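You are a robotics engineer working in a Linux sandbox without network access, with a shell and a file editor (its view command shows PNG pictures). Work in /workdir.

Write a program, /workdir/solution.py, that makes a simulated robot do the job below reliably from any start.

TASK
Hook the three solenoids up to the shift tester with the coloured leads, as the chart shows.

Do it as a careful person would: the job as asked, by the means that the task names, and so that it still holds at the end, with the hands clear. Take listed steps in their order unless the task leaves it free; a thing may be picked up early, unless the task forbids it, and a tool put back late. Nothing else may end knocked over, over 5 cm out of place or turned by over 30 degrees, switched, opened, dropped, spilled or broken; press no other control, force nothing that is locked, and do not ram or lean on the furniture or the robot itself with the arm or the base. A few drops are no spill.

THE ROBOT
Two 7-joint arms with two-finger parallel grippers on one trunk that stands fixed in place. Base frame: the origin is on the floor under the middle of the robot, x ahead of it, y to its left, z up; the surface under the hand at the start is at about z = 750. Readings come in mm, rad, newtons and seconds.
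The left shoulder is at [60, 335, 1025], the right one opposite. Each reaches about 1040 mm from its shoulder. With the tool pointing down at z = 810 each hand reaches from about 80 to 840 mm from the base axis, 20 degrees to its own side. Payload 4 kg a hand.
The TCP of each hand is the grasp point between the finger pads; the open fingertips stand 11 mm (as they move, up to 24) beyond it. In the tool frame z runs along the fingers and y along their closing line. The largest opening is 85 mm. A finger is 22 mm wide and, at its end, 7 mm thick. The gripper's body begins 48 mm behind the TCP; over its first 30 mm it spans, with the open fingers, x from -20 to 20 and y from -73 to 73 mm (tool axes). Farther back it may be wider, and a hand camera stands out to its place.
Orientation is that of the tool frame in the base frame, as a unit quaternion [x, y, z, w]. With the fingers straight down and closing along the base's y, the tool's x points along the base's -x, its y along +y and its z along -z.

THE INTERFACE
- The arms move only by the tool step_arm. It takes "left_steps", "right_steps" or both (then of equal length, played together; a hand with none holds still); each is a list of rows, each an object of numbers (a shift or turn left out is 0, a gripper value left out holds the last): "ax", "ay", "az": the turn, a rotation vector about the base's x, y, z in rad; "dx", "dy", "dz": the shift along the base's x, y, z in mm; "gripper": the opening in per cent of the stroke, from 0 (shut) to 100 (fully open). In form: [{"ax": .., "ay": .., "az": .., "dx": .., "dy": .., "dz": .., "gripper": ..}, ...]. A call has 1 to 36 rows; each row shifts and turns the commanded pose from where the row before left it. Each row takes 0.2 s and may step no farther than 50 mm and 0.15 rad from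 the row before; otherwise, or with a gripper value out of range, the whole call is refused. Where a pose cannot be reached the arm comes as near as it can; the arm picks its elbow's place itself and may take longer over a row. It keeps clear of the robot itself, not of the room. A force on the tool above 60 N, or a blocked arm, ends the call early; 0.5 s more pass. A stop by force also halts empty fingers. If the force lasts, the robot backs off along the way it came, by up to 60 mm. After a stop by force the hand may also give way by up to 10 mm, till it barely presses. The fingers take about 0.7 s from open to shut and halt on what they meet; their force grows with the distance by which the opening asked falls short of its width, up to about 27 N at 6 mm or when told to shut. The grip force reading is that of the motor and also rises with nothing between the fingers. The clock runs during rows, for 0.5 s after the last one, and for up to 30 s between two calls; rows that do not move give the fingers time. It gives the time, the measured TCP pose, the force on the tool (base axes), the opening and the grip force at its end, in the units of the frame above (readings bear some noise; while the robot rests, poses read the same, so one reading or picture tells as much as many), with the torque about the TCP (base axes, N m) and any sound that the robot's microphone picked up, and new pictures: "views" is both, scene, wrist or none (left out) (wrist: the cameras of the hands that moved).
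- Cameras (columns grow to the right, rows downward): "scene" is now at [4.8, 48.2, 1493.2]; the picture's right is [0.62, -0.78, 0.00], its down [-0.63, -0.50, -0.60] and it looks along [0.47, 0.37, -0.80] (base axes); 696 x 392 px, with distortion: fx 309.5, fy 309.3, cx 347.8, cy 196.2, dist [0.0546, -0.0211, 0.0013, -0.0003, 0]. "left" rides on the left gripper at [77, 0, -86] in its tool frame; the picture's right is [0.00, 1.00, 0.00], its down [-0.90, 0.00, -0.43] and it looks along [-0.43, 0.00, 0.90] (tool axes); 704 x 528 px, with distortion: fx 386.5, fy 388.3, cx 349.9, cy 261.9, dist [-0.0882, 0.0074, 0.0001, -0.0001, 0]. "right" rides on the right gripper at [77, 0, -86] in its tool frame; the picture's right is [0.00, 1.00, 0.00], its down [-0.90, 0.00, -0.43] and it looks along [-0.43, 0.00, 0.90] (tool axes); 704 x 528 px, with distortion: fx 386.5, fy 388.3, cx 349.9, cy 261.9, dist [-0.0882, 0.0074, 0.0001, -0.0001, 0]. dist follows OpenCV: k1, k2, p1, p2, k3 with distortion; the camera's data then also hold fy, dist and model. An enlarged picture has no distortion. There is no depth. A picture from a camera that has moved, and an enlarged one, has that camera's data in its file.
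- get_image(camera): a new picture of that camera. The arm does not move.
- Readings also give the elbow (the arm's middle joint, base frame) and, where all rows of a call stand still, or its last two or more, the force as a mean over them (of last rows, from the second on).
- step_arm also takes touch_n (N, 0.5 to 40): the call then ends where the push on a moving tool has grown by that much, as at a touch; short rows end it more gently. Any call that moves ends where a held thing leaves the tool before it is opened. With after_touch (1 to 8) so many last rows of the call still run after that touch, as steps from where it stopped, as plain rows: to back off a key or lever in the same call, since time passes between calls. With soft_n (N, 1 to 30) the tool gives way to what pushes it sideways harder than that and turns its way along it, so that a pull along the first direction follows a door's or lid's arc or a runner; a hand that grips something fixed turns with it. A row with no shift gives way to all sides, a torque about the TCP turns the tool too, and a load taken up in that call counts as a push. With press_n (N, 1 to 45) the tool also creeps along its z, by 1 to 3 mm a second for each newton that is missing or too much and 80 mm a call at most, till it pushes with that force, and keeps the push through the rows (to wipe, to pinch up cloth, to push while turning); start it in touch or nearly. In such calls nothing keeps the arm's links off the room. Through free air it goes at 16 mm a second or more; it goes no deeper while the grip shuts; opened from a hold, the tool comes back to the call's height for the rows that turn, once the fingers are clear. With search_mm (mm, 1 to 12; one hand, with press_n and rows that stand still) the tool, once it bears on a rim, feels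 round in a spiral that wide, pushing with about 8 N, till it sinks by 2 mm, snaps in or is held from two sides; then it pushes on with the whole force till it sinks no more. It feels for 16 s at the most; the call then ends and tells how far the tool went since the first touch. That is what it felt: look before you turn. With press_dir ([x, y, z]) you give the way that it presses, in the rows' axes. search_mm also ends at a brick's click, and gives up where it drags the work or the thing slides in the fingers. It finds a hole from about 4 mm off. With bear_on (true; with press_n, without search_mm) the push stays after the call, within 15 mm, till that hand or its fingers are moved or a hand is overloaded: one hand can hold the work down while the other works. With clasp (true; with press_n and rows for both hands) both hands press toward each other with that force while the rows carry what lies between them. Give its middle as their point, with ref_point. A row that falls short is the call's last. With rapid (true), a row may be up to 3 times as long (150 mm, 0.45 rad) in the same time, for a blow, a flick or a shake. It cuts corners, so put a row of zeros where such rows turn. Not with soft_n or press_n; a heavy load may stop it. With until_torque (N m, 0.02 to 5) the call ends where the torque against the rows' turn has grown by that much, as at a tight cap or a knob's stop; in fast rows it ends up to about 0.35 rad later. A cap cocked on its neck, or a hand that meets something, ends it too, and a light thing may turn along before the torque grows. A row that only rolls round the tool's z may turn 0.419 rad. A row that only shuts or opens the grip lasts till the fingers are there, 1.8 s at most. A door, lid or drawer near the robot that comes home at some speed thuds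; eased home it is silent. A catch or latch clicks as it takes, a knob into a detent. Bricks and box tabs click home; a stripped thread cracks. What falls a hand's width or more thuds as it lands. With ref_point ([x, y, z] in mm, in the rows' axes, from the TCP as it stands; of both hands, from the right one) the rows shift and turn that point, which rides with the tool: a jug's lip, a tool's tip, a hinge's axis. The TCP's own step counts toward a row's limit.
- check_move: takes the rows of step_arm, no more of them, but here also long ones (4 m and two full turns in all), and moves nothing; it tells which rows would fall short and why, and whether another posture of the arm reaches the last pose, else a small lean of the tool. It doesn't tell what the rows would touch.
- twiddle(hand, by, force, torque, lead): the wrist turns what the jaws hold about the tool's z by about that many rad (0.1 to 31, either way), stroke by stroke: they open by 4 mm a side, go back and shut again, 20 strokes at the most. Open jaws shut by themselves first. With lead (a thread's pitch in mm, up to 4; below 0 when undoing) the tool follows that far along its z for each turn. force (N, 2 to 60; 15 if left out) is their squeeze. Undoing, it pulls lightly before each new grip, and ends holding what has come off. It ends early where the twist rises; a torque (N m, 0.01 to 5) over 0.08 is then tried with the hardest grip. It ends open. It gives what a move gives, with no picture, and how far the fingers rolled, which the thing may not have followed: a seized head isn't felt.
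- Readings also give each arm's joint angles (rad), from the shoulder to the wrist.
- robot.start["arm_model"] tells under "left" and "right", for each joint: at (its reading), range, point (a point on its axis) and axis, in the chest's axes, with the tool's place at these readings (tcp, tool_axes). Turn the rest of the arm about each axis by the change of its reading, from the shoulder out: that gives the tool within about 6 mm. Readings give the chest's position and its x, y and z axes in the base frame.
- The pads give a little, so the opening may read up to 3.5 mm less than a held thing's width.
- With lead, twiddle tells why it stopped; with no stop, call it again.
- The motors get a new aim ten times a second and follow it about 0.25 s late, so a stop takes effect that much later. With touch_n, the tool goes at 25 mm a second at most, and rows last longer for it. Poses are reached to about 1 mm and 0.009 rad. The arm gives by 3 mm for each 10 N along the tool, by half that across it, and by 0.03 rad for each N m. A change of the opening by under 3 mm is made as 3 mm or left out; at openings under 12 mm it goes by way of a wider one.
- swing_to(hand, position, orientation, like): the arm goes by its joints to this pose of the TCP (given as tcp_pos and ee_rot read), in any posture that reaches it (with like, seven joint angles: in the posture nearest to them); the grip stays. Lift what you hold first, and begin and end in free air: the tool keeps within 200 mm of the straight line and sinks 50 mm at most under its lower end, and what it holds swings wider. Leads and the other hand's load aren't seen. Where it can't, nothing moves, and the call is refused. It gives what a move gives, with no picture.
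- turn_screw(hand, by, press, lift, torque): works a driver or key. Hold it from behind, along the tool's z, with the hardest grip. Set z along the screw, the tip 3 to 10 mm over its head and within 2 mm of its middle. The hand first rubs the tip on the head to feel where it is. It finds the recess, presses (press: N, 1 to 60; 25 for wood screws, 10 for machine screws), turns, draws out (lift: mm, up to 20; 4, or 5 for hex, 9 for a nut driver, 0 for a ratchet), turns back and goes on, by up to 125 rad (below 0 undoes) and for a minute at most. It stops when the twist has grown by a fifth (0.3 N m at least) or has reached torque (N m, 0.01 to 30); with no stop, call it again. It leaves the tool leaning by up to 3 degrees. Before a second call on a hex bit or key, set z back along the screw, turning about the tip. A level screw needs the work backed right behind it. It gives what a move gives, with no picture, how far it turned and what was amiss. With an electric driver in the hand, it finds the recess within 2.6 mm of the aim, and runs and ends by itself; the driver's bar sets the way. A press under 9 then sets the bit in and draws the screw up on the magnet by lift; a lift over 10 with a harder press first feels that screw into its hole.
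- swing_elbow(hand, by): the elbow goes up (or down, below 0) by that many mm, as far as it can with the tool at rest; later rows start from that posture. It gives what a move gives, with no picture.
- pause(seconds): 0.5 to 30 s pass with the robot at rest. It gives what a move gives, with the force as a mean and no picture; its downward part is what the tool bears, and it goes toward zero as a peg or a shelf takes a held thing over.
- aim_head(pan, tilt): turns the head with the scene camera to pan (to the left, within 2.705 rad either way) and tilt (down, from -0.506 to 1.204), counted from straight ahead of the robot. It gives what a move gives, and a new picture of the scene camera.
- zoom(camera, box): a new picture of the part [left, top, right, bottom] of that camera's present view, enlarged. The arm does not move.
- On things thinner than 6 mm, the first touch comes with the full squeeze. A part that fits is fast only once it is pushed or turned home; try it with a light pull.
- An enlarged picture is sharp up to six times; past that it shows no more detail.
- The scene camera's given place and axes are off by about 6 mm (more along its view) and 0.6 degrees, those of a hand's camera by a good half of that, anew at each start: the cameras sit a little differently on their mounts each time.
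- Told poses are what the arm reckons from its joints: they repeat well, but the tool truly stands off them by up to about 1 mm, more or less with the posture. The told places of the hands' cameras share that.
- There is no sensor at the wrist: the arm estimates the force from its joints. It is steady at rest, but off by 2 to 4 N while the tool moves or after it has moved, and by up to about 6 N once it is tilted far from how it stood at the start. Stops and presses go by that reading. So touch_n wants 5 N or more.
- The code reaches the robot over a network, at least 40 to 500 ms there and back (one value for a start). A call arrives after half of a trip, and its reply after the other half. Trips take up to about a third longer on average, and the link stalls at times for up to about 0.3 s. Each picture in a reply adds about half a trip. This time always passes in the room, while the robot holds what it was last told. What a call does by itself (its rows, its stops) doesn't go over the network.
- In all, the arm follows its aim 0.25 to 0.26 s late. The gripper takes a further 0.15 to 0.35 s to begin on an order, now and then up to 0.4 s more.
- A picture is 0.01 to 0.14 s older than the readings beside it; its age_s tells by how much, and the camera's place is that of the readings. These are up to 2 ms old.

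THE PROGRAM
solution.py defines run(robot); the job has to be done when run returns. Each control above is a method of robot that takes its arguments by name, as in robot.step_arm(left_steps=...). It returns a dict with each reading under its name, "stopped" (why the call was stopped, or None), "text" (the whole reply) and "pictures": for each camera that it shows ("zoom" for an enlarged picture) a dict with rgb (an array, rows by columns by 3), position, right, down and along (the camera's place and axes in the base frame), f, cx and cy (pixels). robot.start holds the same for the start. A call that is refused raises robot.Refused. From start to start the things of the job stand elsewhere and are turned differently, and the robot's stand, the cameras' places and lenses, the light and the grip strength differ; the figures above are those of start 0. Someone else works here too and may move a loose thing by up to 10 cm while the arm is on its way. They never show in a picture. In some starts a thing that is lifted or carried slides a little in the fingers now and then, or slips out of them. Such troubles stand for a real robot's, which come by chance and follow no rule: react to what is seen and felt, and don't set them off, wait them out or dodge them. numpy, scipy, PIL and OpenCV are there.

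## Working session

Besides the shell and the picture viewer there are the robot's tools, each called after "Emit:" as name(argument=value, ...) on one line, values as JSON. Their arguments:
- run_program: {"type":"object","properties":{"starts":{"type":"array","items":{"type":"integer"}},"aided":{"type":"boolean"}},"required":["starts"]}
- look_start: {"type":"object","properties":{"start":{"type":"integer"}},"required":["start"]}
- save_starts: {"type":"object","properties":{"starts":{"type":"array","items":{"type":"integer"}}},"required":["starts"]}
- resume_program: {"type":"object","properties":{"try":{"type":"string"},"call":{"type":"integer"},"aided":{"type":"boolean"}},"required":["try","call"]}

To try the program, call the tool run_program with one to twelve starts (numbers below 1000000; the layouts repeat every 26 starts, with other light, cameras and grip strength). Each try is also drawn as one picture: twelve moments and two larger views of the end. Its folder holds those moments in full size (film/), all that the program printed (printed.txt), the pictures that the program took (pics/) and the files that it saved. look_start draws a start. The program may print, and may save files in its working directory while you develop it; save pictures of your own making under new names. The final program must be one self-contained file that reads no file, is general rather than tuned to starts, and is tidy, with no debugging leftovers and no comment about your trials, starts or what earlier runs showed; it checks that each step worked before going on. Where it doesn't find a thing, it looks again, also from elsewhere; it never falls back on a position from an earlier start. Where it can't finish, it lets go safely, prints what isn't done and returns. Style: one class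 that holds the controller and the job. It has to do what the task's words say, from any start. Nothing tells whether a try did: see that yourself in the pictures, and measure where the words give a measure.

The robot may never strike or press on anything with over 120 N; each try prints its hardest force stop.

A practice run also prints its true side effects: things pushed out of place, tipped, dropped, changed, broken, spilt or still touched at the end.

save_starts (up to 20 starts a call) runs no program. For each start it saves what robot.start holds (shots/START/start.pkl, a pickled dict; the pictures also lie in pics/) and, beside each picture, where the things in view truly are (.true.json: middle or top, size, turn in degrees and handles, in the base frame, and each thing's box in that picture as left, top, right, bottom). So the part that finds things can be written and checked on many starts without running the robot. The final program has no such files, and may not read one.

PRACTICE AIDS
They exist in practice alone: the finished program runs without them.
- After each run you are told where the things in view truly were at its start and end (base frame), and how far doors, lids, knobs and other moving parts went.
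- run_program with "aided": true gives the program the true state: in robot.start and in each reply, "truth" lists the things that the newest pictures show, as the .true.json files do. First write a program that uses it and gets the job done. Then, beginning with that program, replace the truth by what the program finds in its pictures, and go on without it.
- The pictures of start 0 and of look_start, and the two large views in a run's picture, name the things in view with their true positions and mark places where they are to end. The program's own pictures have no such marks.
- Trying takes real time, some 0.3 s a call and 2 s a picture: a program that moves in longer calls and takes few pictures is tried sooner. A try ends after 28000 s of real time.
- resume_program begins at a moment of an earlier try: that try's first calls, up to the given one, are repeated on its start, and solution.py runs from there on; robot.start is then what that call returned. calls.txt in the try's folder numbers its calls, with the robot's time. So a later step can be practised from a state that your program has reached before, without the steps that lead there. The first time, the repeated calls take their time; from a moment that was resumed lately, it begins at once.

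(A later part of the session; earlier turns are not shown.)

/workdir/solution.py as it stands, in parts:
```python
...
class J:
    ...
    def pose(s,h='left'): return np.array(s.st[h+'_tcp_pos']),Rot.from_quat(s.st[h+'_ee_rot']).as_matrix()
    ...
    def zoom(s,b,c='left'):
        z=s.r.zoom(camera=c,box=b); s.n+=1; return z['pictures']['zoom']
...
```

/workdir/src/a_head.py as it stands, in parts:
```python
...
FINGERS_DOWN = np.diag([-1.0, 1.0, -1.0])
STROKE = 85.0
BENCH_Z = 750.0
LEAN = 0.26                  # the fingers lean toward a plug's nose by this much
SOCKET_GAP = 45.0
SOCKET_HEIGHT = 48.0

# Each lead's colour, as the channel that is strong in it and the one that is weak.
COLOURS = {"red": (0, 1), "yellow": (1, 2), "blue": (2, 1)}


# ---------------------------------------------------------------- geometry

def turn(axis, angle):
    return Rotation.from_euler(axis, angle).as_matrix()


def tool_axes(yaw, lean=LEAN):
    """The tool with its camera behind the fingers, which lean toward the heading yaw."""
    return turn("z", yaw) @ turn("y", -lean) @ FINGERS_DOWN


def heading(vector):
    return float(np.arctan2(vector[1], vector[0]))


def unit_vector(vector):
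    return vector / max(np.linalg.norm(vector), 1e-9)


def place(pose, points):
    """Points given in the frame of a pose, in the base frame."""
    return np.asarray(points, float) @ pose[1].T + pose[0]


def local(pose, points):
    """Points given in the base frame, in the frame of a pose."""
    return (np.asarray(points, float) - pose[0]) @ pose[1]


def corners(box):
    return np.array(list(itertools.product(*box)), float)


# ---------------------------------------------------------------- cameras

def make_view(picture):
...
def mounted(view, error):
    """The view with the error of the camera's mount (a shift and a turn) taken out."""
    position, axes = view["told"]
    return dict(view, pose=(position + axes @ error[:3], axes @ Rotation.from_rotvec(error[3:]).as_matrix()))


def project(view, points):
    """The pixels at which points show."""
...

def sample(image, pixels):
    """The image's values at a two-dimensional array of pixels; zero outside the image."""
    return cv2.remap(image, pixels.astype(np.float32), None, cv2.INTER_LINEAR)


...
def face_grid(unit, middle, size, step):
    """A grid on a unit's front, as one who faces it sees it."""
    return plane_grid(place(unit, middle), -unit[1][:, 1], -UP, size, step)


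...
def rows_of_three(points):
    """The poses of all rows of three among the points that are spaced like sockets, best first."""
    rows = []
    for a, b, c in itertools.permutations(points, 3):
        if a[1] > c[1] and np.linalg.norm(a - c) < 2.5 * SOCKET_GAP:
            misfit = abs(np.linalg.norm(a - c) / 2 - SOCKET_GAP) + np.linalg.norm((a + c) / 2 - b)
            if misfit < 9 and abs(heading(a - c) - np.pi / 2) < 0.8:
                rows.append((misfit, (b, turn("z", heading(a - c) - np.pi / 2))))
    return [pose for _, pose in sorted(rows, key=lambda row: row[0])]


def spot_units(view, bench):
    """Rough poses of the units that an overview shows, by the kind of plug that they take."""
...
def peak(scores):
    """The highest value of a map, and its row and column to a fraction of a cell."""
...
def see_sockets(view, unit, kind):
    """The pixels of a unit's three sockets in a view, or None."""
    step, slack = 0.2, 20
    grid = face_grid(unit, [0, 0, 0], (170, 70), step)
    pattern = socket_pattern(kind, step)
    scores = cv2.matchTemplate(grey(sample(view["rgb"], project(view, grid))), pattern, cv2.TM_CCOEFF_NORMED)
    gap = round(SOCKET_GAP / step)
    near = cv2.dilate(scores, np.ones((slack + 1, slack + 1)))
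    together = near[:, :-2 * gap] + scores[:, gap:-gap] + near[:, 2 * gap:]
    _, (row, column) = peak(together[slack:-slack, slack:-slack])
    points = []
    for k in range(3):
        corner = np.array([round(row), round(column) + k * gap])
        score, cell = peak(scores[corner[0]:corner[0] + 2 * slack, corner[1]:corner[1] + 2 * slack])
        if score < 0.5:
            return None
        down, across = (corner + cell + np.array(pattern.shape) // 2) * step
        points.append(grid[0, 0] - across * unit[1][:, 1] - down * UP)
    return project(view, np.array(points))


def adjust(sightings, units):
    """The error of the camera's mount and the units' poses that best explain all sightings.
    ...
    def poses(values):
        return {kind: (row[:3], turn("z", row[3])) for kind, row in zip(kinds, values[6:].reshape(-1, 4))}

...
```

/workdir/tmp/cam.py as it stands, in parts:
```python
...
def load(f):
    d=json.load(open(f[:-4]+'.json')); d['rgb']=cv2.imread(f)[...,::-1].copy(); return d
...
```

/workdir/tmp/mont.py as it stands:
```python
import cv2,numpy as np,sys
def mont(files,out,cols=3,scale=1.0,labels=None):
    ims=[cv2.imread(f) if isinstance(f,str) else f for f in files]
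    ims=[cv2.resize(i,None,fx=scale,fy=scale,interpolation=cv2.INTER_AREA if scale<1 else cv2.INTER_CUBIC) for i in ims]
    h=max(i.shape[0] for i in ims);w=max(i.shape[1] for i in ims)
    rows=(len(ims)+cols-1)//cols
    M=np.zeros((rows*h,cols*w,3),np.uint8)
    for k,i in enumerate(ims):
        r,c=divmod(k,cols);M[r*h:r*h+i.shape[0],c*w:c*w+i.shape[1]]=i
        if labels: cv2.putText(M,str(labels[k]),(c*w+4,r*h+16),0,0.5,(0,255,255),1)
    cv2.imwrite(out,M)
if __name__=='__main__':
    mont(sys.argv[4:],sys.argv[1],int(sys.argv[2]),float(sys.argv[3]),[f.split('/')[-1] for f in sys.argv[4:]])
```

```bash
cd /workdir; cat > src/d_job.py <<'E'


# ---------------------------------------------------------------- the job

class HookUp:
    """Moves the left arm, looks through its camera and does the job."""

    def __init__(self, robot):
        self.robot = robot
        self.state = robot.start
        position, axes = make_view(robot.start["pictures"]["left"])["told"]
        self.lens = make_view(robot.start["pictures"]["left"])
        self.lens_in_tool = (local(self.tool(), position), self.tool()[1].T @ axes)
        self.mount = np.zeros(6)
        self.bench = BENCH_Z
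        self.units = {}

    # ---- moving

    def tool(self, hand="left"):
        return (np.array(self.state[hand + "_tcp_pos"], float),
                Rotation.from_quat(self.state[hand + "_ee_rot"]).as_matrix())

    def play(self, rows, hand="left", **options):
        """Plays rows of any number; tells whether they ran to their end."""
        for first in range(0, len(rows), 36):
            self.state = self.robot.step_arm(**{hand + "_steps": rows[first:first + 36]}, **options)
            if self.state["stopped"]:
                return False
        return True

    def go(self, pose, gap=None, stride=35.0, hand="left", **options):
        """Moves straight to a pose; tells whether the hand got there."""
        rows = rows_between(self.tool(hand), pose, stride)
        if gap is not None:
            rows[0]["gripper"] = 100 * gap / STROKE
        return self.play(rows + [{}], hand, **options) and np.linalg.norm(self.tool(hand)[0] - pose[0]) < 6

    def travel(self, pose, gap=None):
        """Moves the empty hand to a pose, at a height that clears everything on the bench."""
        position, axes = self.tool()
        level = self.bench + CLEAR_HEIGHT
        if position[2] < level - 5:
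            self.go((np.r_[position[:2], level], axes))
        if pose[0][2] < level - 5:
            self.go((np.r_[pose[0][:2], level], pose[1]), gap)
        return self.go(pose, gap)

    # ---- looking

    def facing(self, target, yaw, lean, distance):
        """The pose from which the hand camera sees a point from that far, clear of the fingers."""
        axes = tool_axes(yaw, lean)
        ray = axes @ self.lens_in_tool[1] @ unit_vector(np.array([0, -0.15, 1.0]))
        return target - distance * ray - axes @ self.lens_in_tool[0], axes

    def look(self, points=None):
        """A view from the hand camera; enlarged round the points, if there are any."""
        if points is None:
            return mounted(make_view(self.robot.get_image(camera="left")["pictures"]["left"]), self.mount)
        tool = self.tool()
        now = dict(self.lens, told=(place(tool, self.lens_in_tool[0]), tool[1] @ self.lens_in_tool[1]))
        box = box_round(mounted(now, self.mount), points)
        return mounted(make_view(self.robot.zoom(camera="left", box=box)["pictures"]["zoom"]), self.mount)

    # ---- getting ready

    def get_ready(self):
        self.go((np.array([330.0, -380.0, 1080.0]), FINGERS_DOWN), hand="right")
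        self.state = self.robot.swing_to(
            hand="left", position=[450, 420, 1080], like=WORK_POSTURE,
            orientation=Rotation.from_matrix(tool_axes(0, 0.52)).as_quat().tolist())

    def find_units(self):
        """Finds the tester and the valve body, and calibrates the hand camera on their sockets."""
        for y in (420, 300, 540, 180):
            self.go((np.array([450.0, y, 1080.0]), tool_axes(0, 0.52)), gap=STROKE)
            rough = spot_units(self.look(), self.bench)
            sightings = [s for kind in rough for s in self.sight(kind, rough[kind])] if len(rough) == 2 else []
            if all(sum(s[0] == kind for s in sightings) >= 3 for kind in PLUGS):
                self.mount, self.units, misfit = adjust(sightings, rough)
                print('ADJ', self.mount, self.units, misfit, len(sightings))
                if misfit < 2.0:
                    return True
        return False

    def sight(self, kind, unit):
        """Looks at a unit's sockets from several sides."""
        sightings = []
        for yaw, lean, distance in ((0, 0.7, 210), (0.55, 0.45, 210), (-0.55, 0.45, 210), (0, LEAN, 200)):
            self.travel(self.facing(unit[0], heading(unit[1][:, 0]) + yaw, lean, distance))
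            view = self.look(place(unit, corners([(0, 55), (-70, 70), (-15, 40)])))
            pixels = see_sockets(view, unit, kind)
            if pixels is not None:
                sightings.append((kind, view, pixels))
        return sightings
E
python3 - <<'E'
s=open('/workdir/src/a_head.py').read()
s=s.replace('''SOCKET_HEIGHT = 48.0
''','''SOCKET_HEIGHT = 48.0
CLEAR_HEIGHT = 140.0         # this high over the bench the hand passes over everything
WORK_POSTURE = [-1.0, 0.6, -1.0, 1.8, -2.3, -1.1, -0.4]

# A plug's body (length, width, height), the radius of its edges and the length of its nose.
PLUGS = {"round": {"size": (28.0, 15.0, 15.0), "edge": 3.0, "nose": 10.0},
         "flat": {"size": (26.0, 20.0, 15.0), "edge": 1.8, "nose": 9.0}}
''')
s=s.replace('''# ---------------------------------------------------------------- cameras
''','''def yaw_of(axes):
    """The heading that the tool faces."""
    return heading([axes[1, 1], -axes[0, 1]])


def rows_between(start, end, stride):
    """The rows that take the tool from pose to pose; its heading never passes through the back."""
    yaws = [yaw_of(start[1]), yaw_of(end[1])]
    upright = turn("z", -yaws[0]) @ start[1]
    tilt = Rotation.from_matrix(turn("z", -yaws[1]) @ end[1] @ upright.T).as_rotvec()
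    shift = end[0] - start[0]
    count = int(max(np.linalg.norm(shift) / stride, np.hypot(yaws[1] - yaws[0], np.linalg.norm(tilt)) / 0.11)) + 1
    axes = [turn("z", np.interp(t, (0, 1), yaws)) @ Rotation.from_rotvec(t * tilt).as_matrix() @ upright
            for t in np.linspace(0, 1, count + 1)]
    return [row(shift / count, Rotation.from_matrix(b @ a.T).as_rotvec()) for a, b in zip(axes, axes[1:])]


def row(shift, twist=(0, 0, 0)):
    return dict(zip(("dx", "dy", "dz", "ax", "ay", "az"), map(float, np.r_[shift, twist])))


# ---------------------------------------------------------------- cameras
''')
s=s.replace('''def sample(image, pixels):''','''def box_round(view, points):
    """The part of a view to enlarge, so that it shows the points."""
    pixels = project(view, points)
    whole = np.array(view["rgb"].shape[1::-1])
    size = whole * np.clip((np.ptp(pixels, axis=0) / whole).max(), 1 / 6, 1)
    corner = np.clip((pixels.min(axis=0) + pixels.max(axis=0) - size) / 2, 0, whole - size)
    return np.r_[corner, corner + size].astype(int).tolist()


def sample(image, pixels):''')
s=s.replace("key=lambda row: row[0])]","key=lambda entry: entry[0])]").replace('''{kind: (row[:3], turn("z", row[3])) for kind, row in zip''','''{kind: (v[:3], turn("z", v[3])) for kind, v in zip''').replace("    _, (row, column) = peak(together[slack:-slack, slack:-slack])","    _, first = peak(together[slack:-slack, slack:-slack])").replace("corner = np.array([round(row), round(column) + k * gap])","corner = np.round(first).astype(int) + [0, k * gap]")
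open('/workdir/src/a_head.py','w').write(s)
E
cat > tmp/dev1.py <<'E'

np.set_printoptions(precision=3,suppress=True,linewidth=170)
def run(robot):
    j=HookUp(robot); j.get_ready()
    print(j.find_units(), j.state['time'], j.state['left_joint angles'])
    yt=j.units['round'][0][1]; xf=j.units['round'][0][0]
    for p,l in (((xf-230,yt-150,1080),.17),((xf-170,yt+70,1060),.05),((xf-170,yt-370,1060),.05)):
        j.travel((np.array(p),tool_axes(0,l))); v=j.look()
    s=robot.aim_head(pan=0.35,tilt=0.62)
    robot.zoom(camera='scene',box=[232,130,464,261])
    T={t['name']:t for t in robot.start['truth']}
    T.update({t['name']:t for t in robot.get_image(camera='scene')['truth']})
    for n in ('red round-pin plug','yellow flat connector','blue round-pin plug','red flat connector','yellow round-pin plug','blue flat connector'):
        if n not in T: continue
        t=T[n]; c=np.array(t['centre']); yaw=(np.radians(t['yaw']+90)+np.pi)%(2*np.pi)-np.pi
        ok=j.travel(j.facing(c,yaw,LEAN,240),gap=30)
        j.look(c+corners([(-45,45),(-45,45),(0,0)]))
        print(n,c,round(yaw,2),ok,j.state['left_joint angles'])
E
cat src/a_head.py src/d_job.py tmp/dev1.py > solution.py; python3 -c "import solution"
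```

```text
(no output)
```

Emit:
run_program(starts=[2,5,7,9,11,13,14,15], aided=true)

```text
start 2: the program crashed; ended at 117 s after 74 calls; force stops 0; side effects: none; picture: runs/011_start2/film.png
truly, at the start (base frame, mm): red test lead middle [624.0, 360.0, 753.0]; red round-pin plug middle [640.0, 571.0, 757.0], turned -4.0 degrees; red flat connector middle [608.0, 151.0, 757.0], turned 176.0 degrees; yellow test lead middle [476.0, 451.0, 754.0]; yellow round-pin plug middle [494.0, 660.0, 757.0], turned -6.0 degrees; yellow flat connector middle [458.0, 242.0, 757.0], turned 175.0 degrees; blue test lead middle [499.0, 319.0, 753.0]; blue round-pin plug middle [437.0, 521.0, 757.0], turned 15.0 degrees; blue flat connector middle [550.0, 116.0, 757.0], turned -165.0 degrees; scored rotor middle [570.0, -130.0, 787.0], turned -90.0 degrees; flange nut middle [550.0, -260.0, 801.0], turned -90.0 degrees
truly, at the end (base frame, mm): red test lead middle [624.0, 360.0, 753.0]; red round-pin plug middle [640.0, 571.0, 757.0], turned -4.0 degrees; red flat connector middle [608.0, 151.0, 757.0], turned 176.0 degrees; yellow test lead middle [476.0, 451.0, 754.0]; yellow round-pin plug middle [494.0, 660.0, 757.0], turned -6.0 degrees; yellow flat connector middle [458.0, 242.0, 757.0], turned 175.0 degrees; blue test lead middle [499.0, 319.0, 753.0]; blue round-pin plug middle [437.0, 521.0, 757.0], turned 15.0 degrees; blue flat connector middle [550.0, 116.0, 757.0], turned -165.0 degrees; hook-up chart middle [879.0, 331.0, 908.0], turned -88.0 degrees; pump cover middle [550.0, -310.0, 799.0], turned -90.0 degrees; new rotor middle [550.0, -310.0, 796.0], turned -90.0 degrees; flange nut middle [550.0, -260.0, 801.0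], turned -90.0 degrees; scored rotor middle [570.0, -130.0, 787.0], turned -90.0 degrees; scrap tray middle [570.0, -510.0, 766.0], turned -90.0 degrees
False 116.8 [2.669, -1.112, 1.669, 1.504, -1.831, -1.351, -0.934]
Traceback (most recent call last):
  File "solution.py", line 377, in run
    yt=j.units['round'][0][1]; xf=j.units['round'][0][0]
       ~~~~~~~^^^^^^^^^
KeyError: 'round'

start 5: the program crashed; ended at 138 s after 74 calls; force stops 0; side effects: none; picture: runs/011_start5/film.png
truly, at the start (base frame, mm): red test lead middle [612.0, 412.0, 754.0]; red round-pin plug middle [601.0, 623.0, 757.0], turned 5.0 degrees; red flat connector middle [608.0, 202.0, 758.0], turned 175.0 degrees; yellow test lead middle [460.0, 446.0, 753.0]; yellow round-pin plug middle [439.0, 656.0, 757.0], turned 6.0 degrees; yellow flat connector middle [481.0, 237.0, 757.0], turned -174.0 degrees; blue test lead middle [629.0, 234.0, 754.0]; blue round-pin plug middle [629.0, 444.0, 758.0], turned -4.0 degrees; blue flat connector middle [635.0, 24.0, 757.0], turned -179.0 degrees; scored rotor middle [570.0, -130.0, 787.0], turned -90.0 degrees; flange nut middle [550.0, -260.0, 801.0], turned -90.0 degrees; pump cover middle [550.0, -310.0, 799.0], turned -90.0 degrees; new rotor middle [550.0, -310.0, 796.0], turned -90.0 degrees
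truly, at the end (base frame, mm): red test lead middle [612.0, 412.0, 754.0]; red round-pin plug middle [601.0, 623.0, 757.0], turned 5.0 degrees; red flat connector middle [608.0, 202.0, 758.0], turned 175.0 degrees; yellow test lead middle [460.0, 446.0, 753.0]; yellow flat connector middle [481.0, 237.0, 757.0], turned -174.0 degrees; blue test lead middle [629.0, 234.0, 754.0]; blue round-pin plug middle [629.0, 444.0, 758.0], turned -4.0 degrees; blue flat connector middle [635.0, 24.0, 757.0], turned -179.0 degrees; hook-up chart middle [877.0, 366.0, 908.0], turned -89.0 degrees; scored rotor middle [570.0, -130.0, 787.0], turned -90.0 degrees; pump cover middle [550.0, -310.0, 799.0], turned -90.0 degrees; new rotor middle [550.0, -310.0, 796.0], turned -90.0 degrees; flange nut middle [550.0, -260.0, 801.0], turned -90.0 degrees; scrap tray middle [570.0, -510.0, 766.0], turned -90.0 degrees
False 137.1 [2.698, -1.063, 1.73, 1.52, -1.864, -1.321, -1.045]
Traceback (most recent call last):
  File "solution.py", line 377, in run
    yt=j.units['round'][0][1]; xf=j.units['round'][0][0]
       ~~~~~~~^^^^^^^^^
KeyError: 'round'

start 7: the program ran to its end; ended at 97 s after 41 calls; force stops 0; side effects: none; picture: runs/011_start7/film.png
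truly, at the start (base frame, mm): red test lead middle [633.0, 340.0, 753.0]; red round-pin plug middle [610.0, 549.0, 757.0], turned 6.0 degrees; red flat connector middle [655.0, 131.0, 757.0], turned -174.0 degrees; yellow test lead middle [461.0, 398.0, 753.0]; yellow round-pin plug middle [505.0, 602.0, 757.0], turned -21.0 degrees; yellow flat connector middle [425.0, 191.0, 757.0], turned 169.0 degrees; blue test lead middle [512.0, 319.0, 753.0]; blue round-pin plug middle [511.0, 529.0, 757.0], turned -4.0 degrees; blue flat connector middle [521.0, 109.0, 757.0], turned -177.0 degrees; scored rotor middle [570.0, -130.0, 787.0], turned -90.0 degrees; flange nut middle [550.0, -260.0, 801.0], turned -90.0 degrees
truly, at the end (base frame, mm): red test lead middle [633.0, 340.0, 753.0]; red round-pin plug middle [610.0, 549.0, 757.0], turned 6.0 degrees; red flat connector middle [655.0, 131.0, 757.0], turned -174.0 degrees; yellow test lead middle [461.0, 398.0, 753.0]; yellow round-pin plug middle [505.0, 602.0, 757.0], turned -21.0 degrees; yellow flat connector middle [425.0, 191.0, 757.0], turned 169.0 degrees; blue test lead middle [512.0, 319.0, 753.0]; blue round-pin plug middle [511.0, 529.0, 757.0], turned -4.0 degrees; blue flat connector middle [521.0, 109.0, 757.0], turned -177.0 degrees; scored rotor middle [570.0, -130.0, 787.0], turned -90.0 degrees; pump cover middle [550.0, -310.0, 799.0], turned -90.0 degrees; new rotor middle [550.0, -310.0, 796.0], turned -90.0 degrees; flange nut middle [550.0, -260.0, 801.0], turned -90.0 degrees; hook-up chart middle [885.0, 322.0, 908.0], turned -88.0 degrees; scrap tray middle [570.0, -510.0, 766.0], turned -90.0 degrees
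ADJ [  1.113  -0.052 -10.275   0.002  -0.      0.002] {'round': (array([660.078, 443.828, 798.048]), array([[ 1.   , -0.003,  0.   ],
       [ 0.003,  1.   ,  0.   ],
       [ 0.   ,  0.   ,  1.   ]])), 'flat': (array([659.475, 213.816, 798.178]), array([[ 1.   , -0.001,  0.   ],
       [ 0.001,  1.   ,  0.   ],
       [ 0.   ,  0.   ,  1.   ]]))} 0.41717816918456696 8
True 43.3 [-0.024, 0.688, -0.419, 1.44, -2.697, -0.84, -0.525]
red round-pin plug [610. 549. 757.] 1.68 True [-0.269, 0.761, -0.143, 1.253, -2.749, -1.15, -1.677]
yellow flat connector [425. 191. 757.] -1.76 True [-0.733, 0.852, -1.372, 1.911, -2.445, -1.023, 0.885]
blue round-pin plug [511. 529. 757.] 1.5 True [-0.349, 0.52, -0.222, 1.726, -2.676, -0.895, -1.635]
red flat connector [655. 131. 757.] -1.47 True [-0.291, 1.059, -1.133, 1.147, -2.412, -1.253, 0.82]
yellow round-pin plug [505. 602. 757.] 1.2 True [-0.621, 0.513, -0.325, 1.761, -2.627, -0.782, -1.208]
blue flat connector [521. 109. 757.] -1.52 True [-0.415, 0.89, -1.213, 1.646, -2.419, -1.03, 0.606]

start 9: the program ran to its end; ended at 176 s after 95 calls; force stops 0; side effects: none; picture: runs/011_start9/film.png
truly, at the start (base frame, mm): red test lead middle [663.0, 380.0, 753.0]; red round-pin plug middle [625.0, 588.0, 758.0], turned 11.0 degrees; red flat connector middle [700.0, 173.0, 757.0], turned -170.0 degrees; yellow test lead middle [462.0, 556.0, 753.0]; yellow round-pin plug middle [459.0, 767.0, 757.0], turned 1.0 degrees; yellow flat connector middle [466.0, 346.0, 757.0], turned -179.0 degrees; blue test lead middle [622.0, 424.0, 753.0]; blue round-pin plug middle [667.0, 630.0, 757.0], turned -12.0 degrees; blue flat connector middle [577.0, 218.0, 757.0], turned 168.0 degrees; scored rotor middle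 [620.0, -30.0, 787.0], turned -90.0 degrees; flange nut middle [600.0, -160.0, 801.0], turned -90.0 degrees
truly, at the end (base frame, mm): red test lead middle [663.0, 380.0, 753.0]; red round-pin plug middle [625.0, 588.0, 758.0], turned 11.0 degrees; red flat connector middle [700.0, 173.0, 757.0], turned -170.0 degrees; yellow test lead middle [462.0, 556.0, 753.0]; yellow flat connector middle [466.0, 346.0, 757.0], turned -179.0 degrees; blue test lead middle [622.0, 424.0, 753.0]; blue round-pin plug middle [667.0, 630.0, 757.0], turned -12.0 degrees; blue flat connector middle [577.0, 218.0, 757.0], turned 168.0 degrees; scored rotor middle [620.0, -30.0, 787.0], turned -90.0 degrees; hook-up chart middle [945.0, 397.0, 908.0], turned -90.0 degrees; flange nut middle [600.0, -160.0, 801.0], turned -90.0 degrees; pump cover middle [600.0, -210.0, 799.0], turned -90.0 degrees; new rotor middle [600.0, -210.0, 796.0], turned -90.0 degrees; scrap tray middle [620.0, -410.0, 766.0], turned -90.0 degrees
ADJ [ 3.457  2.128 -4.63   0.     0.005  0.002] {'round': (array([709.498, 545.51 , 796.87 ]), array([[ 1.   ,  0.009,  0.   ],
       [-0.009,  1.   , -0.   ],
       [-0.   ,  0.   ,  1.   ]])), 'flat': (array([708.85 , 315.43 , 797.076]), array([[ 1.   ,  0.012,  0.   ],
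       [-0.012,  1.   , -0.   ],
       [-0.   ,  0.   ,  1.   ]]))} 0.546431641842688 7
True 124.2 [-0.513, 1.203, -1.518, 1.292, -1.766, -1.436, -0.745]
red round-pin plug [625. 588. 758.] 1.76 True [-0.621, 0.997, -0.918, 1.091, -2.145, -1.464, -1.983]
yellow flat connector [466. 346. 757.] -1.55 True [-1.045, 1.251, -1.751, 1.798, -2.101, -1.478, 0.757]
blue round-pin plug [667. 630. 757.] 1.36 True [-0.689, 1.054, -1.011, 1.025, -2.044, -1.419, -1.531]
red flat connector [700. 173. 757.] -1.4 True [-0.332, 1.281, -1.532, 0.972, -2.011, -1.508, 0.735]
yellow round-pin plug [459. 767. 757.] 1.59 True [-1.22, 0.894, -1.049, 1.456, -2.075, -1.248, -1.592]
blue flat connector [577. 218. 757.] -1.78 True [-0.572, 1.278, -1.644, 1.375, -2.059, -1.541, 0.941]

start 11: the program ran to its end; ended at 93 s after 41 calls; force stops 0; side effects: none; picture: runs/011_start11/film.png
truly, at the start (base frame, mm): red test lead middle [623.0, 291.0, 754.0]; red round-pin plug middle [583.0, 497.0, 757.0], turned 10.0 degrees; red flat connector middle [659.0, 85.0, 757.0], turned -173.0 degrees; yellow test lead middle [465.0, 379.0, 753.0]; yellow round-pin plug middle [466.0, 590.0, 757.0], turned 0.0 degrees; yellow flat connector middle [464.0, 168.0, 757.0], turned 180.0 degrees; blue test lead middle [628.0, 390.0, 753.0]; blue round-pin plug middle [625.0, 600.0, 757.0], turned 0.0 degrees; blue flat connector middle [615.0, 182.0, 757.0], turned 175.0 degrees; pump cover middle [550.0, -310.0, 799.0], turned -90.0 degrees; scrap tray middle [570.0, -510.0, 766.0], turned -90.0 degrees; new rotor middle [550.0, -310.0, 796.0], turned -90.0 degrees; flange nut middle [550.0, -260.0, 801.0], turned -90.0 degrees; leaflet middle [809.0, -310.0, 883.0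], turned -90.0 degrees; scored rotor middle [570.0, -130.0, 787.0], turned -90.0 degrees
truly, at the end (base frame, mm): red test lead middle [623.0, 291.0, 754.0]; red round-pin plug middle [583.0, 497.0, 757.0], turned 10.0 degrees; red flat connector middle [659.0, 85.0, 757.0], turned -173.0 degrees; yellow test lead middle [465.0, 379.0, 753.0]; yellow round-pin plug middle [466.0, 590.0, 757.0], turned 0.0 degrees; yellow flat connector middle [464.0, 168.0, 757.0], turned 180.0 degrees; blue test lead middle [628.0, 390.0, 753.0]; blue round-pin plug middle [625.0, 600.0, 757.0], turned 0.0 degrees; blue flat connector middle [615.0, 182.0, 757.0], turned 175.0 degrees; hook-up chart middle [885.0, 364.0, 908.0], turned -89.0 degrees; scored rotor middle [570.0, -130.0, 787.0], turned -90.0 degrees; pump cover middle [550.0, -310.0, 799.0], turned -90.0 degrees; new rotor middle [550.0, -310.0, 796.0], turned -90.0 degrees; flange nut middle [550.0, -260.0, 801.0], turned -90.0 degrees; scrap tray middle [570.0, -510.0, 766.0], turned -90.0 degrees
ADJ [ 0.093 -0.535 -3.209  0.002  0.003  0.002] {'round': (array([659.99 , 445.434, 797.02 ]), array([[ 1.   ,  0.002,  0.   ],
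       [-0.002,  1.   , -0.   ],
       [-0.   ,  0.   ,  1.   ]])), 'flat': (array([659.352, 215.551, 796.954]), array([[ 1.   ,  0.004,  0.   ],
       [-0.004,  1.   , -0.   ],
       [-0.   ,  0.   ,  1.   ]]))} 0.34933996243083315 8
True 38.2 [-0.38, 1.279, -1.682, 1.442, -1.616, -1.588, -1.063]
red round-pin plug [583. 497. 757.] 1.75 True [-0.536, 0.857, -0.845, 1.363, -2.257, -1.349, -2.175]
yellow flat connector [464. 168. 757.] -1.57 True [-0.654, 1.159, -1.672, 1.859, -2.08, -1.304, 0.363]
blue round-pin plug [625. 600. 757.] 1.57 True [-0.667, 0.967, -0.908, 1.164, -2.154, -1.379, -1.803]
red flat connector [659.  85. 757.] -1.45 True [-0.239, 1.25, -1.497, 1.096, -2.046, -1.436, 0.597]
yellow round-pin plug [466. 590. 757.] 1.57 True [-0.969, 0.693, -0.97, 1.768, -2.206, -1.124, -1.953]
blue flat connector [615. 182. 757.] -1.66 True [-0.469, 1.26, -1.58, 1.269, -2.059, -1.494, 0.841]

start 13: the program ran to its end; ended at 92 s after 41 calls; force stops 0; side effects: none; picture: runs/011_start13/film.png
truly, at the start (base frame, mm): red test lead middle [566.0, 416.0, 753.0]; red round-pin plug middle [563.0, 627.0, 757.0], turned 1.0 degrees; red flat connector middle [570.0, 206.0, 757.0], turned -179.0 degrees; yellow test lead middle [443.0, 373.0, 753.0]; yellow round-pin plug middle [482.0, 580.0, 757.0], turned -11.0 degrees; yellow flat connector middle [403.0, 166.0, 757.0], turned 169.0 degrees; blue test lead middle [509.0, 306.0, 753.0]; blue round-pin plug middle [544.0, 514.0, 757.0], turned -10.0 degrees; blue flat connector middle [473.0, 99.0, 757.0], turned 170.0 degrees; scored rotor middle [570.0, -130.0, 787.0], turned -90.0 degrees; flange nut middle [550.0, -260.0, 801.0], turned -90.0 degrees
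truly, at the end (base frame, mm): red test lead middle [566.0, 416.0, 753.0]; red round-pin plug middle [563.0, 627.0, 757.0], turned 1.0 degrees; red flat connector middle [570.0, 206.0, 757.0], turned -179.0 degrees; yellow test lead middle [443.0, 373.0, 753.0]; yellow round-pin plug middle [482.0, 580.0, 757.0], turned -11.0 degrees; yellow flat connector middle [403.0, 166.0, 757.0], turned 169.0 degrees; blue test lead middle [509.0, 306.0, 753.0]; blue round-pin plug middle [544.0, 514.0, 757.0], turned -10.0 degrees; blue flat connector middle [473.0, 99.0, 757.0], turned 170.0 degrees; scored rotor middle [570.0, -130.0, 787.0], turned -90.0 degrees; pump cover middle [550.0, -310.0, 799.0], turned -90.0 degrees; new rotor middle [550.0, -310.0, 796.0], turned -90.0 degrees; flange nut middle [550.0, -260.0, 801.0], turned -90.0 degrees; hook-up chart middle [884.0, 257.0, 908.0], turned -89.0 degrees; scrap tray middle [570.0, -510.0, 766.0], turned -90.0 degrees
ADJ [-0.127 -3.093  5.754  0.     0.     0.001] {'round': (array([659.142, 445.615, 796.316]), array([[ 1.   , -0.001,  0.   ],
       [ 0.001,  1.   ,  0.   ],
       [ 0.   ,  0.   ,  1.   ]])), 'flat': (array([658.504, 215.655, 796.528]), array([[ 1.,  0.,  0.],
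       [-0.,  1., -0.],
       [-0.,  0.,  1.]]))} 0.21489260038542923 8
True 39.7 [-0.014, 0.681, -0.415, 1.452, -2.697, -0.846, -0.546]
red round-pin plug [563. 627. 757.] 1.59 True [-0.452, 0.689, -0.159, 1.398, -2.735, -1.012, -1.466]
yellow flat connector [403. 166. 757.] -1.76 True [-0.686, 0.819, -1.381, 1.974, -2.452, -0.969, 0.792]
blue round-pin plug [544. 514. 757.] 1.4 True [-0.318, 0.567, -0.236, 1.646, -2.667, -0.923, -1.559]
red flat connector [570. 206. 757.] -1.55 True [-0.578, 0.967, -1.222, 1.504, -2.428, -1.148, 0.885]
yellow round-pin plug [482. 580. 757.] 1.38 True [-0.525, 0.478, -0.258, 1.81, -2.653, -0.799, -1.412]
blue flat connector [473.  99. 757.] -1.75 True [-0.426, 0.899, -1.279, 1.717, -2.416, -1.051, 0.744]

start 14: the program ran to its end; ended at 89 s after 41 calls; force stops 0; side effects: none; picture: runs/011_start14/film.png
truly, at the start (base frame, mm): red test lead middle [647.0, 415.0, 753.0]; red round-pin plug middle [623.0, 624.0, 757.0], turned 7.0 degrees; red flat connector middle [671.0, 206.0, 757.0], turned -173.0 degrees; yellow test lead middle [510.0, 365.0, 753.0]; yellow round-pin plug middle [483.0, 573.0, 757.0], turned 8.0 degrees; yellow flat connector middle [538.0, 156.0, 758.0], turned -172.0 degrees; blue test lead middle [548.0, 305.0, 753.0]; blue round-pin plug middle [608.0, 507.0, 757.0], turned -16.0 degrees; blue flat connector middle [489.0, 103.0, 757.0], turned 164.0 degrees; scored rotor middle [620.0, -130.0, 787.0], turned -90.0 degrees
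truly, at the end (base frame, mm): red test lead middle [647.0, 415.0, 753.0]; red round-pin plug middle [623.0, 624.0, 757.0], turned 7.0 degrees; red flat connector middle [671.0, 206.0, 757.0], turned -173.0 degrees; yellow test lead middle [510.0, 365.0, 753.0]; yellow round-pin plug middle [483.0, 573.0, 757.0], turned 8.0 degrees; yellow flat connector middle [538.0, 156.0, 758.0], turned -172.0 degrees; blue test lead middle [548.0, 305.0, 753.0]; blue round-pin plug middle [608.0, 507.0, 757.0], turned -16.0 degrees; blue flat connector middle [489.0, 103.0, 757.0], turned 164.0 degrees; scored rotor middle [620.0, -130.0, 787.0], turned -90.0 degrees; pump cover middle [600.0, -310.0, 799.0], turned -90.0 degrees; new rotor middle [600.0, -310.0, 796.0], turned -90.0 degrees; flange nut middle [600.0, -260.0, 801.0], turned -90.0 degrees
ADJ [-1.726 -0.097  0.961  0.    -0.004  0.001] {'round': (array([710.53 , 443.714, 798.323]), array([[ 1.   , -0.002,  0.   ],
       [ 0.002,  1.   ,  0.   ],
       [ 0.   ,  0.   ,  1.   ]])), 'flat': (array([709.629, 213.838, 798.396]), array([[ 1., -0.,  0.],
       [ 0.,  1.,  0.],
       [ 0.,  0.,  1.]]))} 0.3295977963523108 8
True 38.0 [-0.01, 0.791, -0.422, 1.243, -2.683, -0.942, -0.501]
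red round-pin plug [623. 624. 757.] 1.69 True [-0.387, 0.846, -0.169, 1.091, -2.73, -1.206, -1.562]
yellow flat connector [538. 156. 758.] -1.43 True [-0.527, 0.892, -1.223, 1.653, -2.416, -1.03, 0.604]
blue round-pin plug [608. 507. 757.] 1.29 True [-0.307, 0.665, -0.284, 1.475, -2.635, -0.979, -1.473]
red flat connector [671. 206. 757.] -1.45 True [-0.407, 1.075, -1.138, 1.115, -2.414, -1.286, 0.927]
yellow round-pin plug [483. 573. 757.] 1.71 True [-0.417, 0.536, -0.173, 1.698, -2.705, -0.929, -1.709]
blue flat connector [489. 103. 757.] -1.85 True [-0.41, 0.962, -1.295, 1.623, -2.395, -1.138, 0.876]

start 15: the program ran to its end; ended at 100 s after 41 calls; force stops 0; side effects: none; picture: runs/011_start15/film.png
truly, at the start (base frame, mm): red test lead middle [594.0, 424.0, 753.0]; red round-pin plug middle [566.0, 632.0, 757.0], turned 8.0 degrees; red flat connector middle [622.0, 215.0, 757.0], turned -172.0 degrees; yellow test lead middle [466.0, 449.0, 753.0]; yellow round-pin plug middle [506.0, 655.0, 757.0], turned -11.0 degrees; yellow flat connector middle [425.0, 242.0, 757.0], turned 169.0 degrees; blue test lead middle [535.0, 265.0, 753.0]; blue round-pin plug middle [555.0, 475.0, 757.0], turned -6.0 degrees; blue flat connector middle [514.0, 56.0, 757.0], turned 174.0 degrees; scored rotor middle [570.0, -130.0, 787.0], turned -90.0 degrees; flange nut middle [550.0, -260.0, 801.0], turned -90.0 degrees
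truly, at the end (base frame, mm): red test lead middle [594.0, 424.0, 753.0]; red round-pin plug middle [566.0, 632.0, 757.0], turned 8.0 degrees; red flat connector middle [622.0, 215.0, 757.0], turned -172.0 degrees; yellow test lead middle [466.0, 449.0, 753.0]; yellow round-pin plug middle [506.0, 655.0, 757.0], turned -11.0 degrees; yellow flat connector middle [425.0, 242.0, 757.0], turned 169.0 degrees; blue test lead middle [535.0, 265.0, 753.0]; blue round-pin plug middle [555.0, 475.0, 757.0], turned -6.0 degrees; blue flat connector middle [514.0, 56.0, 757.0], turned 174.0 degrees; scored rotor middle [570.0, -130.0, 787.0], turned -90.0 degrees; flange nut middle [550.0, -260.0, 801.0], turned -90.0 degrees; pump cover middle [550.0, -310.0, 799.0], turned -90.0 degrees; new rotor middle [550.0, -310.0, 796.0], turned -90.0 degrees; scrap tray middle [570.0, -510.0, 766.0], turned -90.0 degrees; hook-up chart middle [887.0, 305.0, 908.0], turned -89.0 degrees
ADJ [-0.748  1.64   2.311 -0.004 -0.001  0.002] {'round': (array([659.297, 445.025, 796.815]), array([[ 1.   , -0.008,  0.   ],
       [ 0.008,  1.   ,  0.   ],
       [ 0.   ,  0.   ,  1.   ]])), 'flat': (array([658.795, 214.995, 797.127]), array([[ 1.   , -0.007,  0.   ],
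       [ 0.007,  1.   ,  0.   ],
       [ 0.   ,  0.   ,  1.   ]]))} 0.6478689737707054 8
True 44.2 [-0.023, 0.658, -0.396, 1.492, -2.723, -0.822, -0.513]
red round-pin plug [566. 632. 757.] 1.71 True [-0.424, 0.723, -0.12, 1.333, -2.756, -1.068, -1.562]
yellow flat connector [425. 242. 757.] -1.76 True [-0.86, 0.85, -1.375, 1.923, -2.457, -1.042, 1.004]
blue round-pin plug [555. 475. 757.] 1.47 True [-0.197, 0.585, -0.192, 1.607, -2.695, -0.967, -1.691]
red flat connector [622. 215. 757.] -1.43 True [-0.515, 0.995, -1.154, 1.353, -2.44, -1.175, 0.855]
yellow round-pin plug [506. 655. 757.] 1.38 True [-0.63, 0.572, -0.232, 1.635, -2.691, -0.836, -1.22]
blue flat connector [514.  56. 757.] -1.68 True [-0.279, 0.941, -1.216, 1.559, -2.402, -1.086, 0.67]
```

```bash
cd /workdir; head -12 runs/011_start2/calls.txt | cut -c1-250; ls runs/011_start2/pics/*.png | head -30 | xargs -n1 basename | tr '\n' ' '; python3 - <<'E'
import sys,glob,cv2
sys.path.insert(0,'tmp')
from mont import mont
ims=[];lab=[]
for s in (2,5,9):
    fs=[f for f in sorted(glob.glob(f'runs/011_start{s}/pics/*.png')) if '000_' not in f][:10]
    ims+=[cv2.imread(f)[::-1,::-1].copy() for f in fs]; lab+=[f'{s} '+f[-12:] for f in fs]
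mont(ims,'tmp/v.png',5,.5,lab)
E
```

```text
1 3.7 s step_arm
2 14.3 s swing_to
3 15.4 s step_arm
4 15.6 s get_image
5 18.5 s step_arm
6 18.7 s zoom
7 20.9 s step_arm
8 21.1 s zoom
9 24.1 s step_arm
10 24.3 s zoom
11 26.5 s step_arm
12 26.6 s zoom
000_left.png 000_right.png 000_scene.png 005_left.png 007_zoom.png 010_zoom.png 012_zoom.png 015_zoom.png 017_zoom.png 020_zoom.png 022_zoom.png 025_zoom.png 027_left.png 030_zoom.png 032_zoom.png 035_zoom.png 037_zoom.png 040_zoom.png 042_zoom.png 045_zoom.png 047_zoom.png 050_left.png 052_zoom.png 055_zoom.png 057_zoom.png 060_zoom.png 062_zoom.png 065_zoom.png 067_zoom.png 070_zoom.png 
```

View /workdir/tmp/v.png

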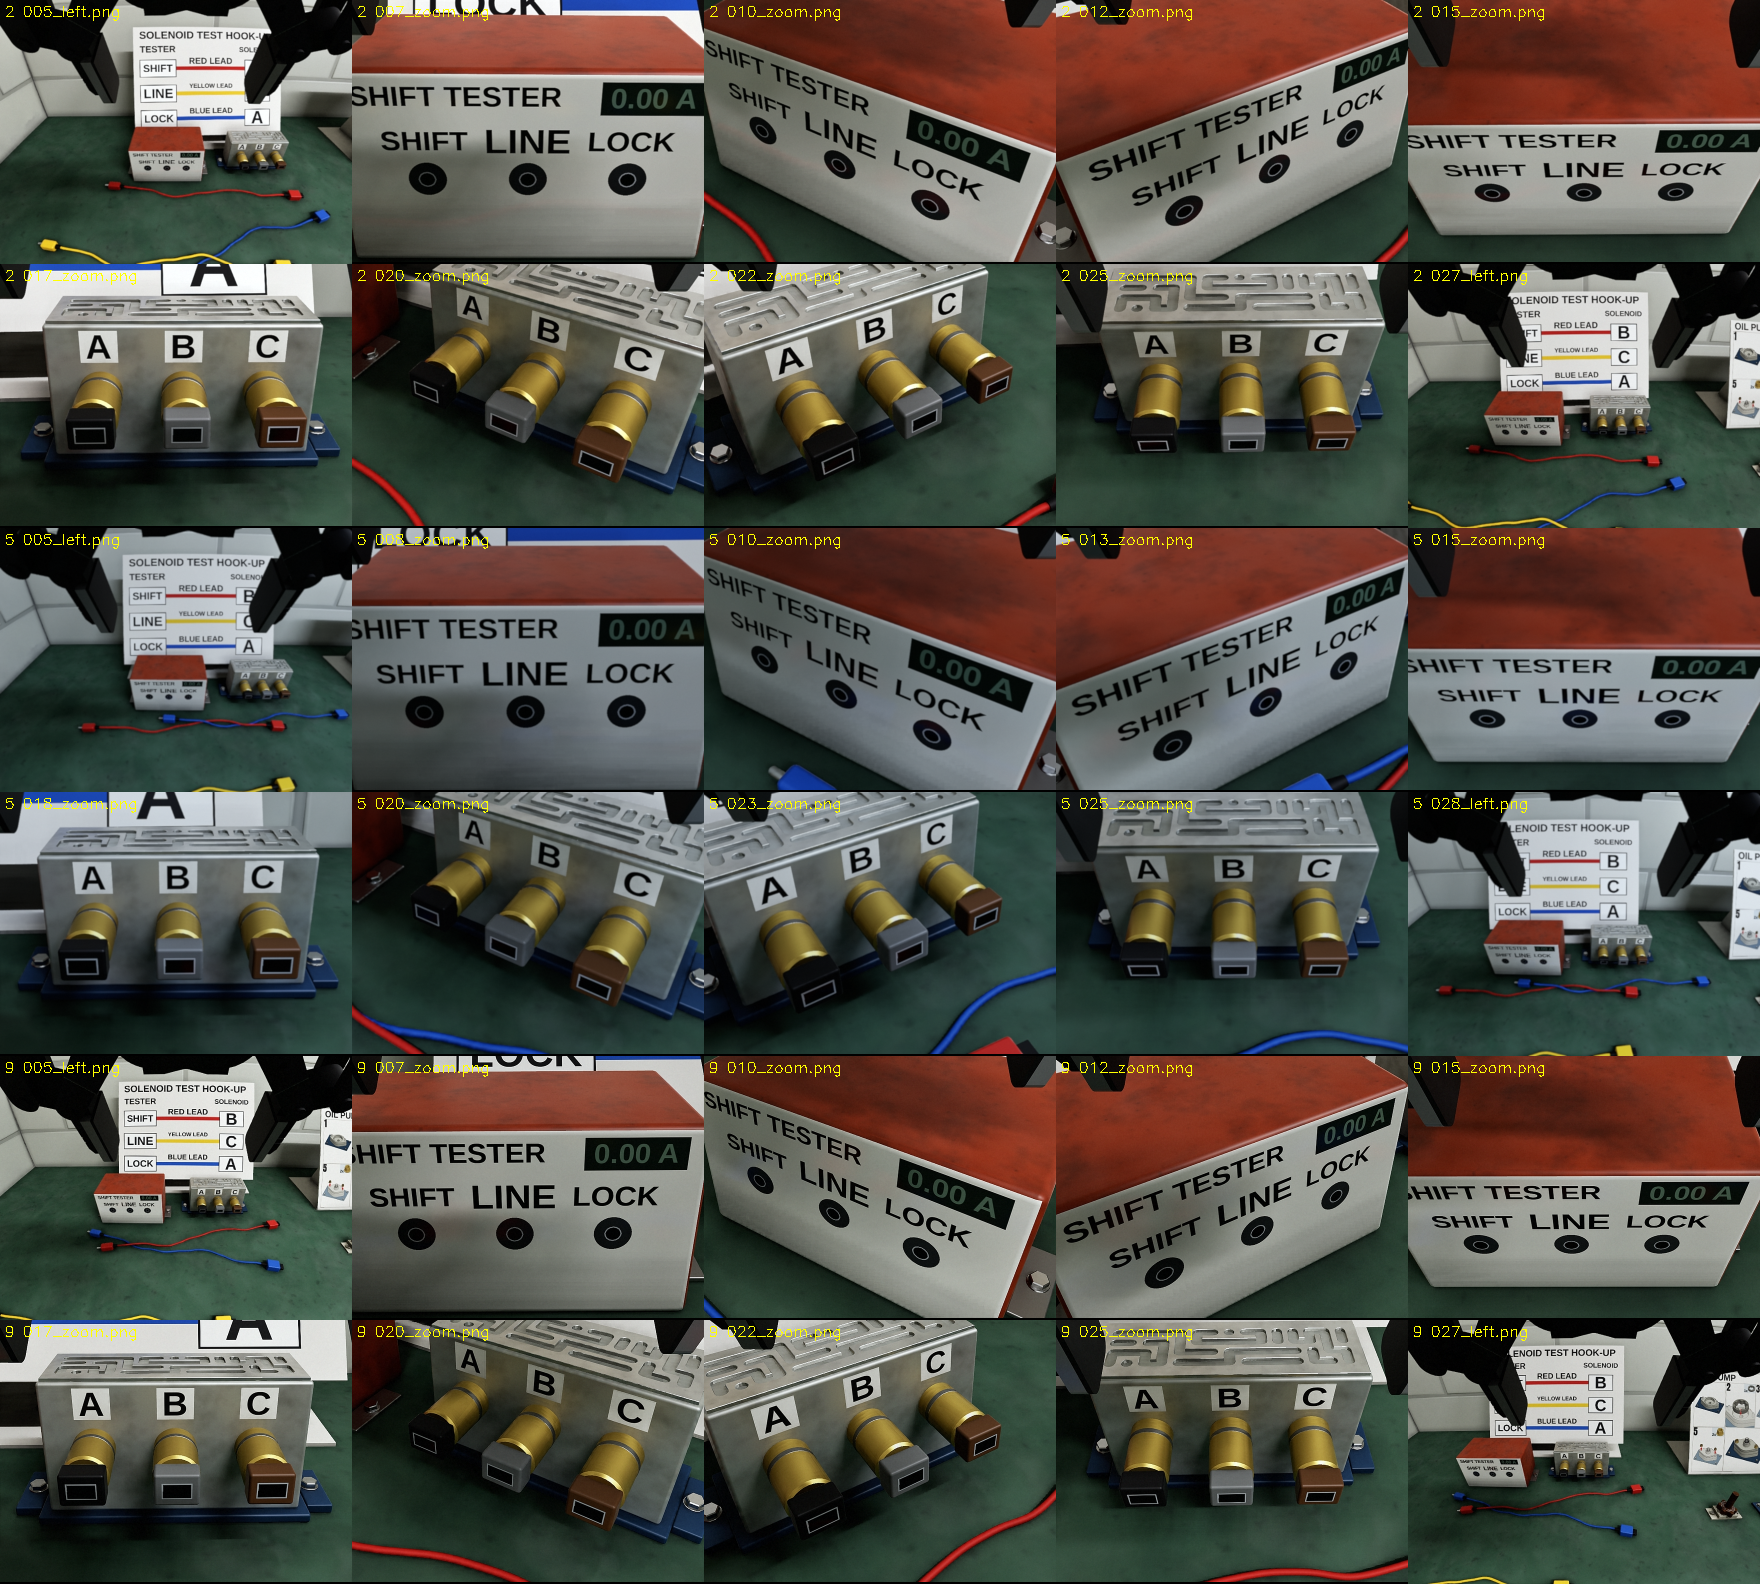

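```bash
cd /workdir; cat > tmp/t1.py <<'E'
import sys,glob; sys.path.insert(0,'tmp'); sys.path.insert(0,'.')
import numpy as np,cv2
from cam import load
import solution as S
from mont import mont
np.set_printoptions(precision=2,suppress=True,linewidth=170)
op=S.peak; sc=[]
def pk(s):
    r=op(s); sc.append(r[0]); return r
S.peak=pk
ims=[]
for s in (2,5,7,9,11,13,14,15):
    fs=[f for f in sorted(glob.glob(f'runs/011_start{s}/pics/*.png')) if '000_' not in f][:9]
    V=[S.make_view(load(f)) for f in fs]
    rough=S.spot_units(V[0],750)
    sg=[]; out=[]
    for k,v in enumerate(V[1:]):
        kind='round' if k<4 else 'flat'; sc.clear()
        px=S.see_sockets(v,rough[kind],kind); out.append(np.round(sc[1:],2).tolist())
        if px is not None: sg.append((kind,v,px))
        if k>=4 and s in(2,9): ims.append(S.sample(v['rgb'],S.project(v,S.face_grid(rough[kind],[0,0,0],(130,30),.15)))[...,::-1].copy())
    print(s,[[round(float(x),2) for x in o] for o in out[3:]]); 
    m,u,w=S.adjust(sg,rough); print('   ',m[:3],m[3:]*1e3,[(u[k][0],rough[k][0]-u[k][0]) for k in u],round(w,2))
mont(ims,'tmp/v.png',2,1)
E
python3 tmp/t1.py
```

```text
2 [[0.95, 0.94, 0.95], [0.58, 0.66, 0.59], [0.48], [0.54, 0.64, 0.48], [0.48]]
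    [ 2.89 -0.08 -5.88] [0.42 0.59 0.03] [(array([659.35, 444.59, 796.34]), array([-0.08, -2.8 ,  1.66])), (array([658.26, 214.69, 796.85]), array([-6.3 ,  2.49,  1.15]))] 0.42
5 [[0.95, 0.95, 0.96], [0.62, 0.69, 0.67], [0.39], [0.55, 0.66, 0.61], [0.47]]
    [3.36 2.12 0.68] [-1.11  3.02  0.82] [(array([659.6 , 444.2 , 795.32]), array([-5.1 , -5.2 ,  2.68])), (array([658.72, 214.17, 795.7 ]), array([-13.15,  -2.07,   2.3 ]))] 0.79
7 [[0.96, 0.96, 0.96], [0.84, 0.82, 0.85], [0.81, 0.81, 0.84], [0.84, 0.79, 0.82], [0.8, 0.77, 0.79]]
    [  1.11  -0.05 -10.27] [ 2.34 -0.46  2.5 ] [(array([660.08, 443.83, 798.05]), array([ 5.85, -1.87, -0.05])), (array([659.48, 213.82, 798.18]), array([ 4.49,  0.38, -0.18]))] 0.42
9 [[0.92, 0.92, 0.93], [0.45], [0.3], [0.43], [0.21]]
    [ 3.86  1.97 -5.27] [-1.08  1.49  0.32] [(array([709.19, 545.14, 797.21]), array([-4.62, -9.94,  0.79])), (array([697.82, 311.97, 798.  ]), array([0., 0., 0.]))] 0.2
11 [[0.96, 0.96, 0.96], [0.86, 0.84, 0.88], [0.77, 0.8, 0.81], [0.82, 0.79, 0.81], [0.75, 0.75, 0.77]]
    [ 0.09 -0.53 -3.21] [2.39 3.   1.56] [(array([659.99, 445.43, 797.02]), array([ 1.51, -3.03,  0.98])), (array([659.35, 215.55, 796.95]), array([-0.97, -2.78,  1.05]))] 0.35
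13 [[0.96, 0.96, 0.95], [0.93, 0.89, 0.96], [0.89, 0.88, 0.94], [0.9, 0.87, 0.93], [0.85, 0.84, 0.89]]
    [-0.13 -3.09  5.75] [0.26 0.38 0.82] [(array([659.14, 445.61, 796.32]), array([ 0.18, -0.39,  1.68])), (array([658.5 , 215.66, 796.53]), array([-3.5 , -3.05,  1.47]))] 0.21
14 [[0.96, 0.96, 0.96], [0.92, 0.88, 0.97], [0.9, 0.9, 0.97], [0.86, 0.87, 0.94], [0.85, 0.84, 0.95]]
    [-1.73 -0.1   0.96] [ 0.38 -3.73  1.28] [(array([710.53, 443.71, 798.32]), array([ 0.74,  3.29, -0.32])), (array([709.63, 213.84, 798.4 ]), array([-1.25,  2.12, -0.4 ]))] 0.33
15 [[0.94, 0.94, 0.95], [0.67, 0.7, 0.66], [0.59, 0.66, 0.57], [0.53, 0.65, 0.54], [0.54, 0.66, 0.57]]
    [-0.75  1.64  2.31] [-3.57 -1.18  1.69] [(array([659.3 , 445.02, 796.81]), array([-8.44,  1.27,  1.19])), (array([658.8 , 215.  , 797.13]), array([-11.9 ,   4.88,   0.87]))] 0.65
```

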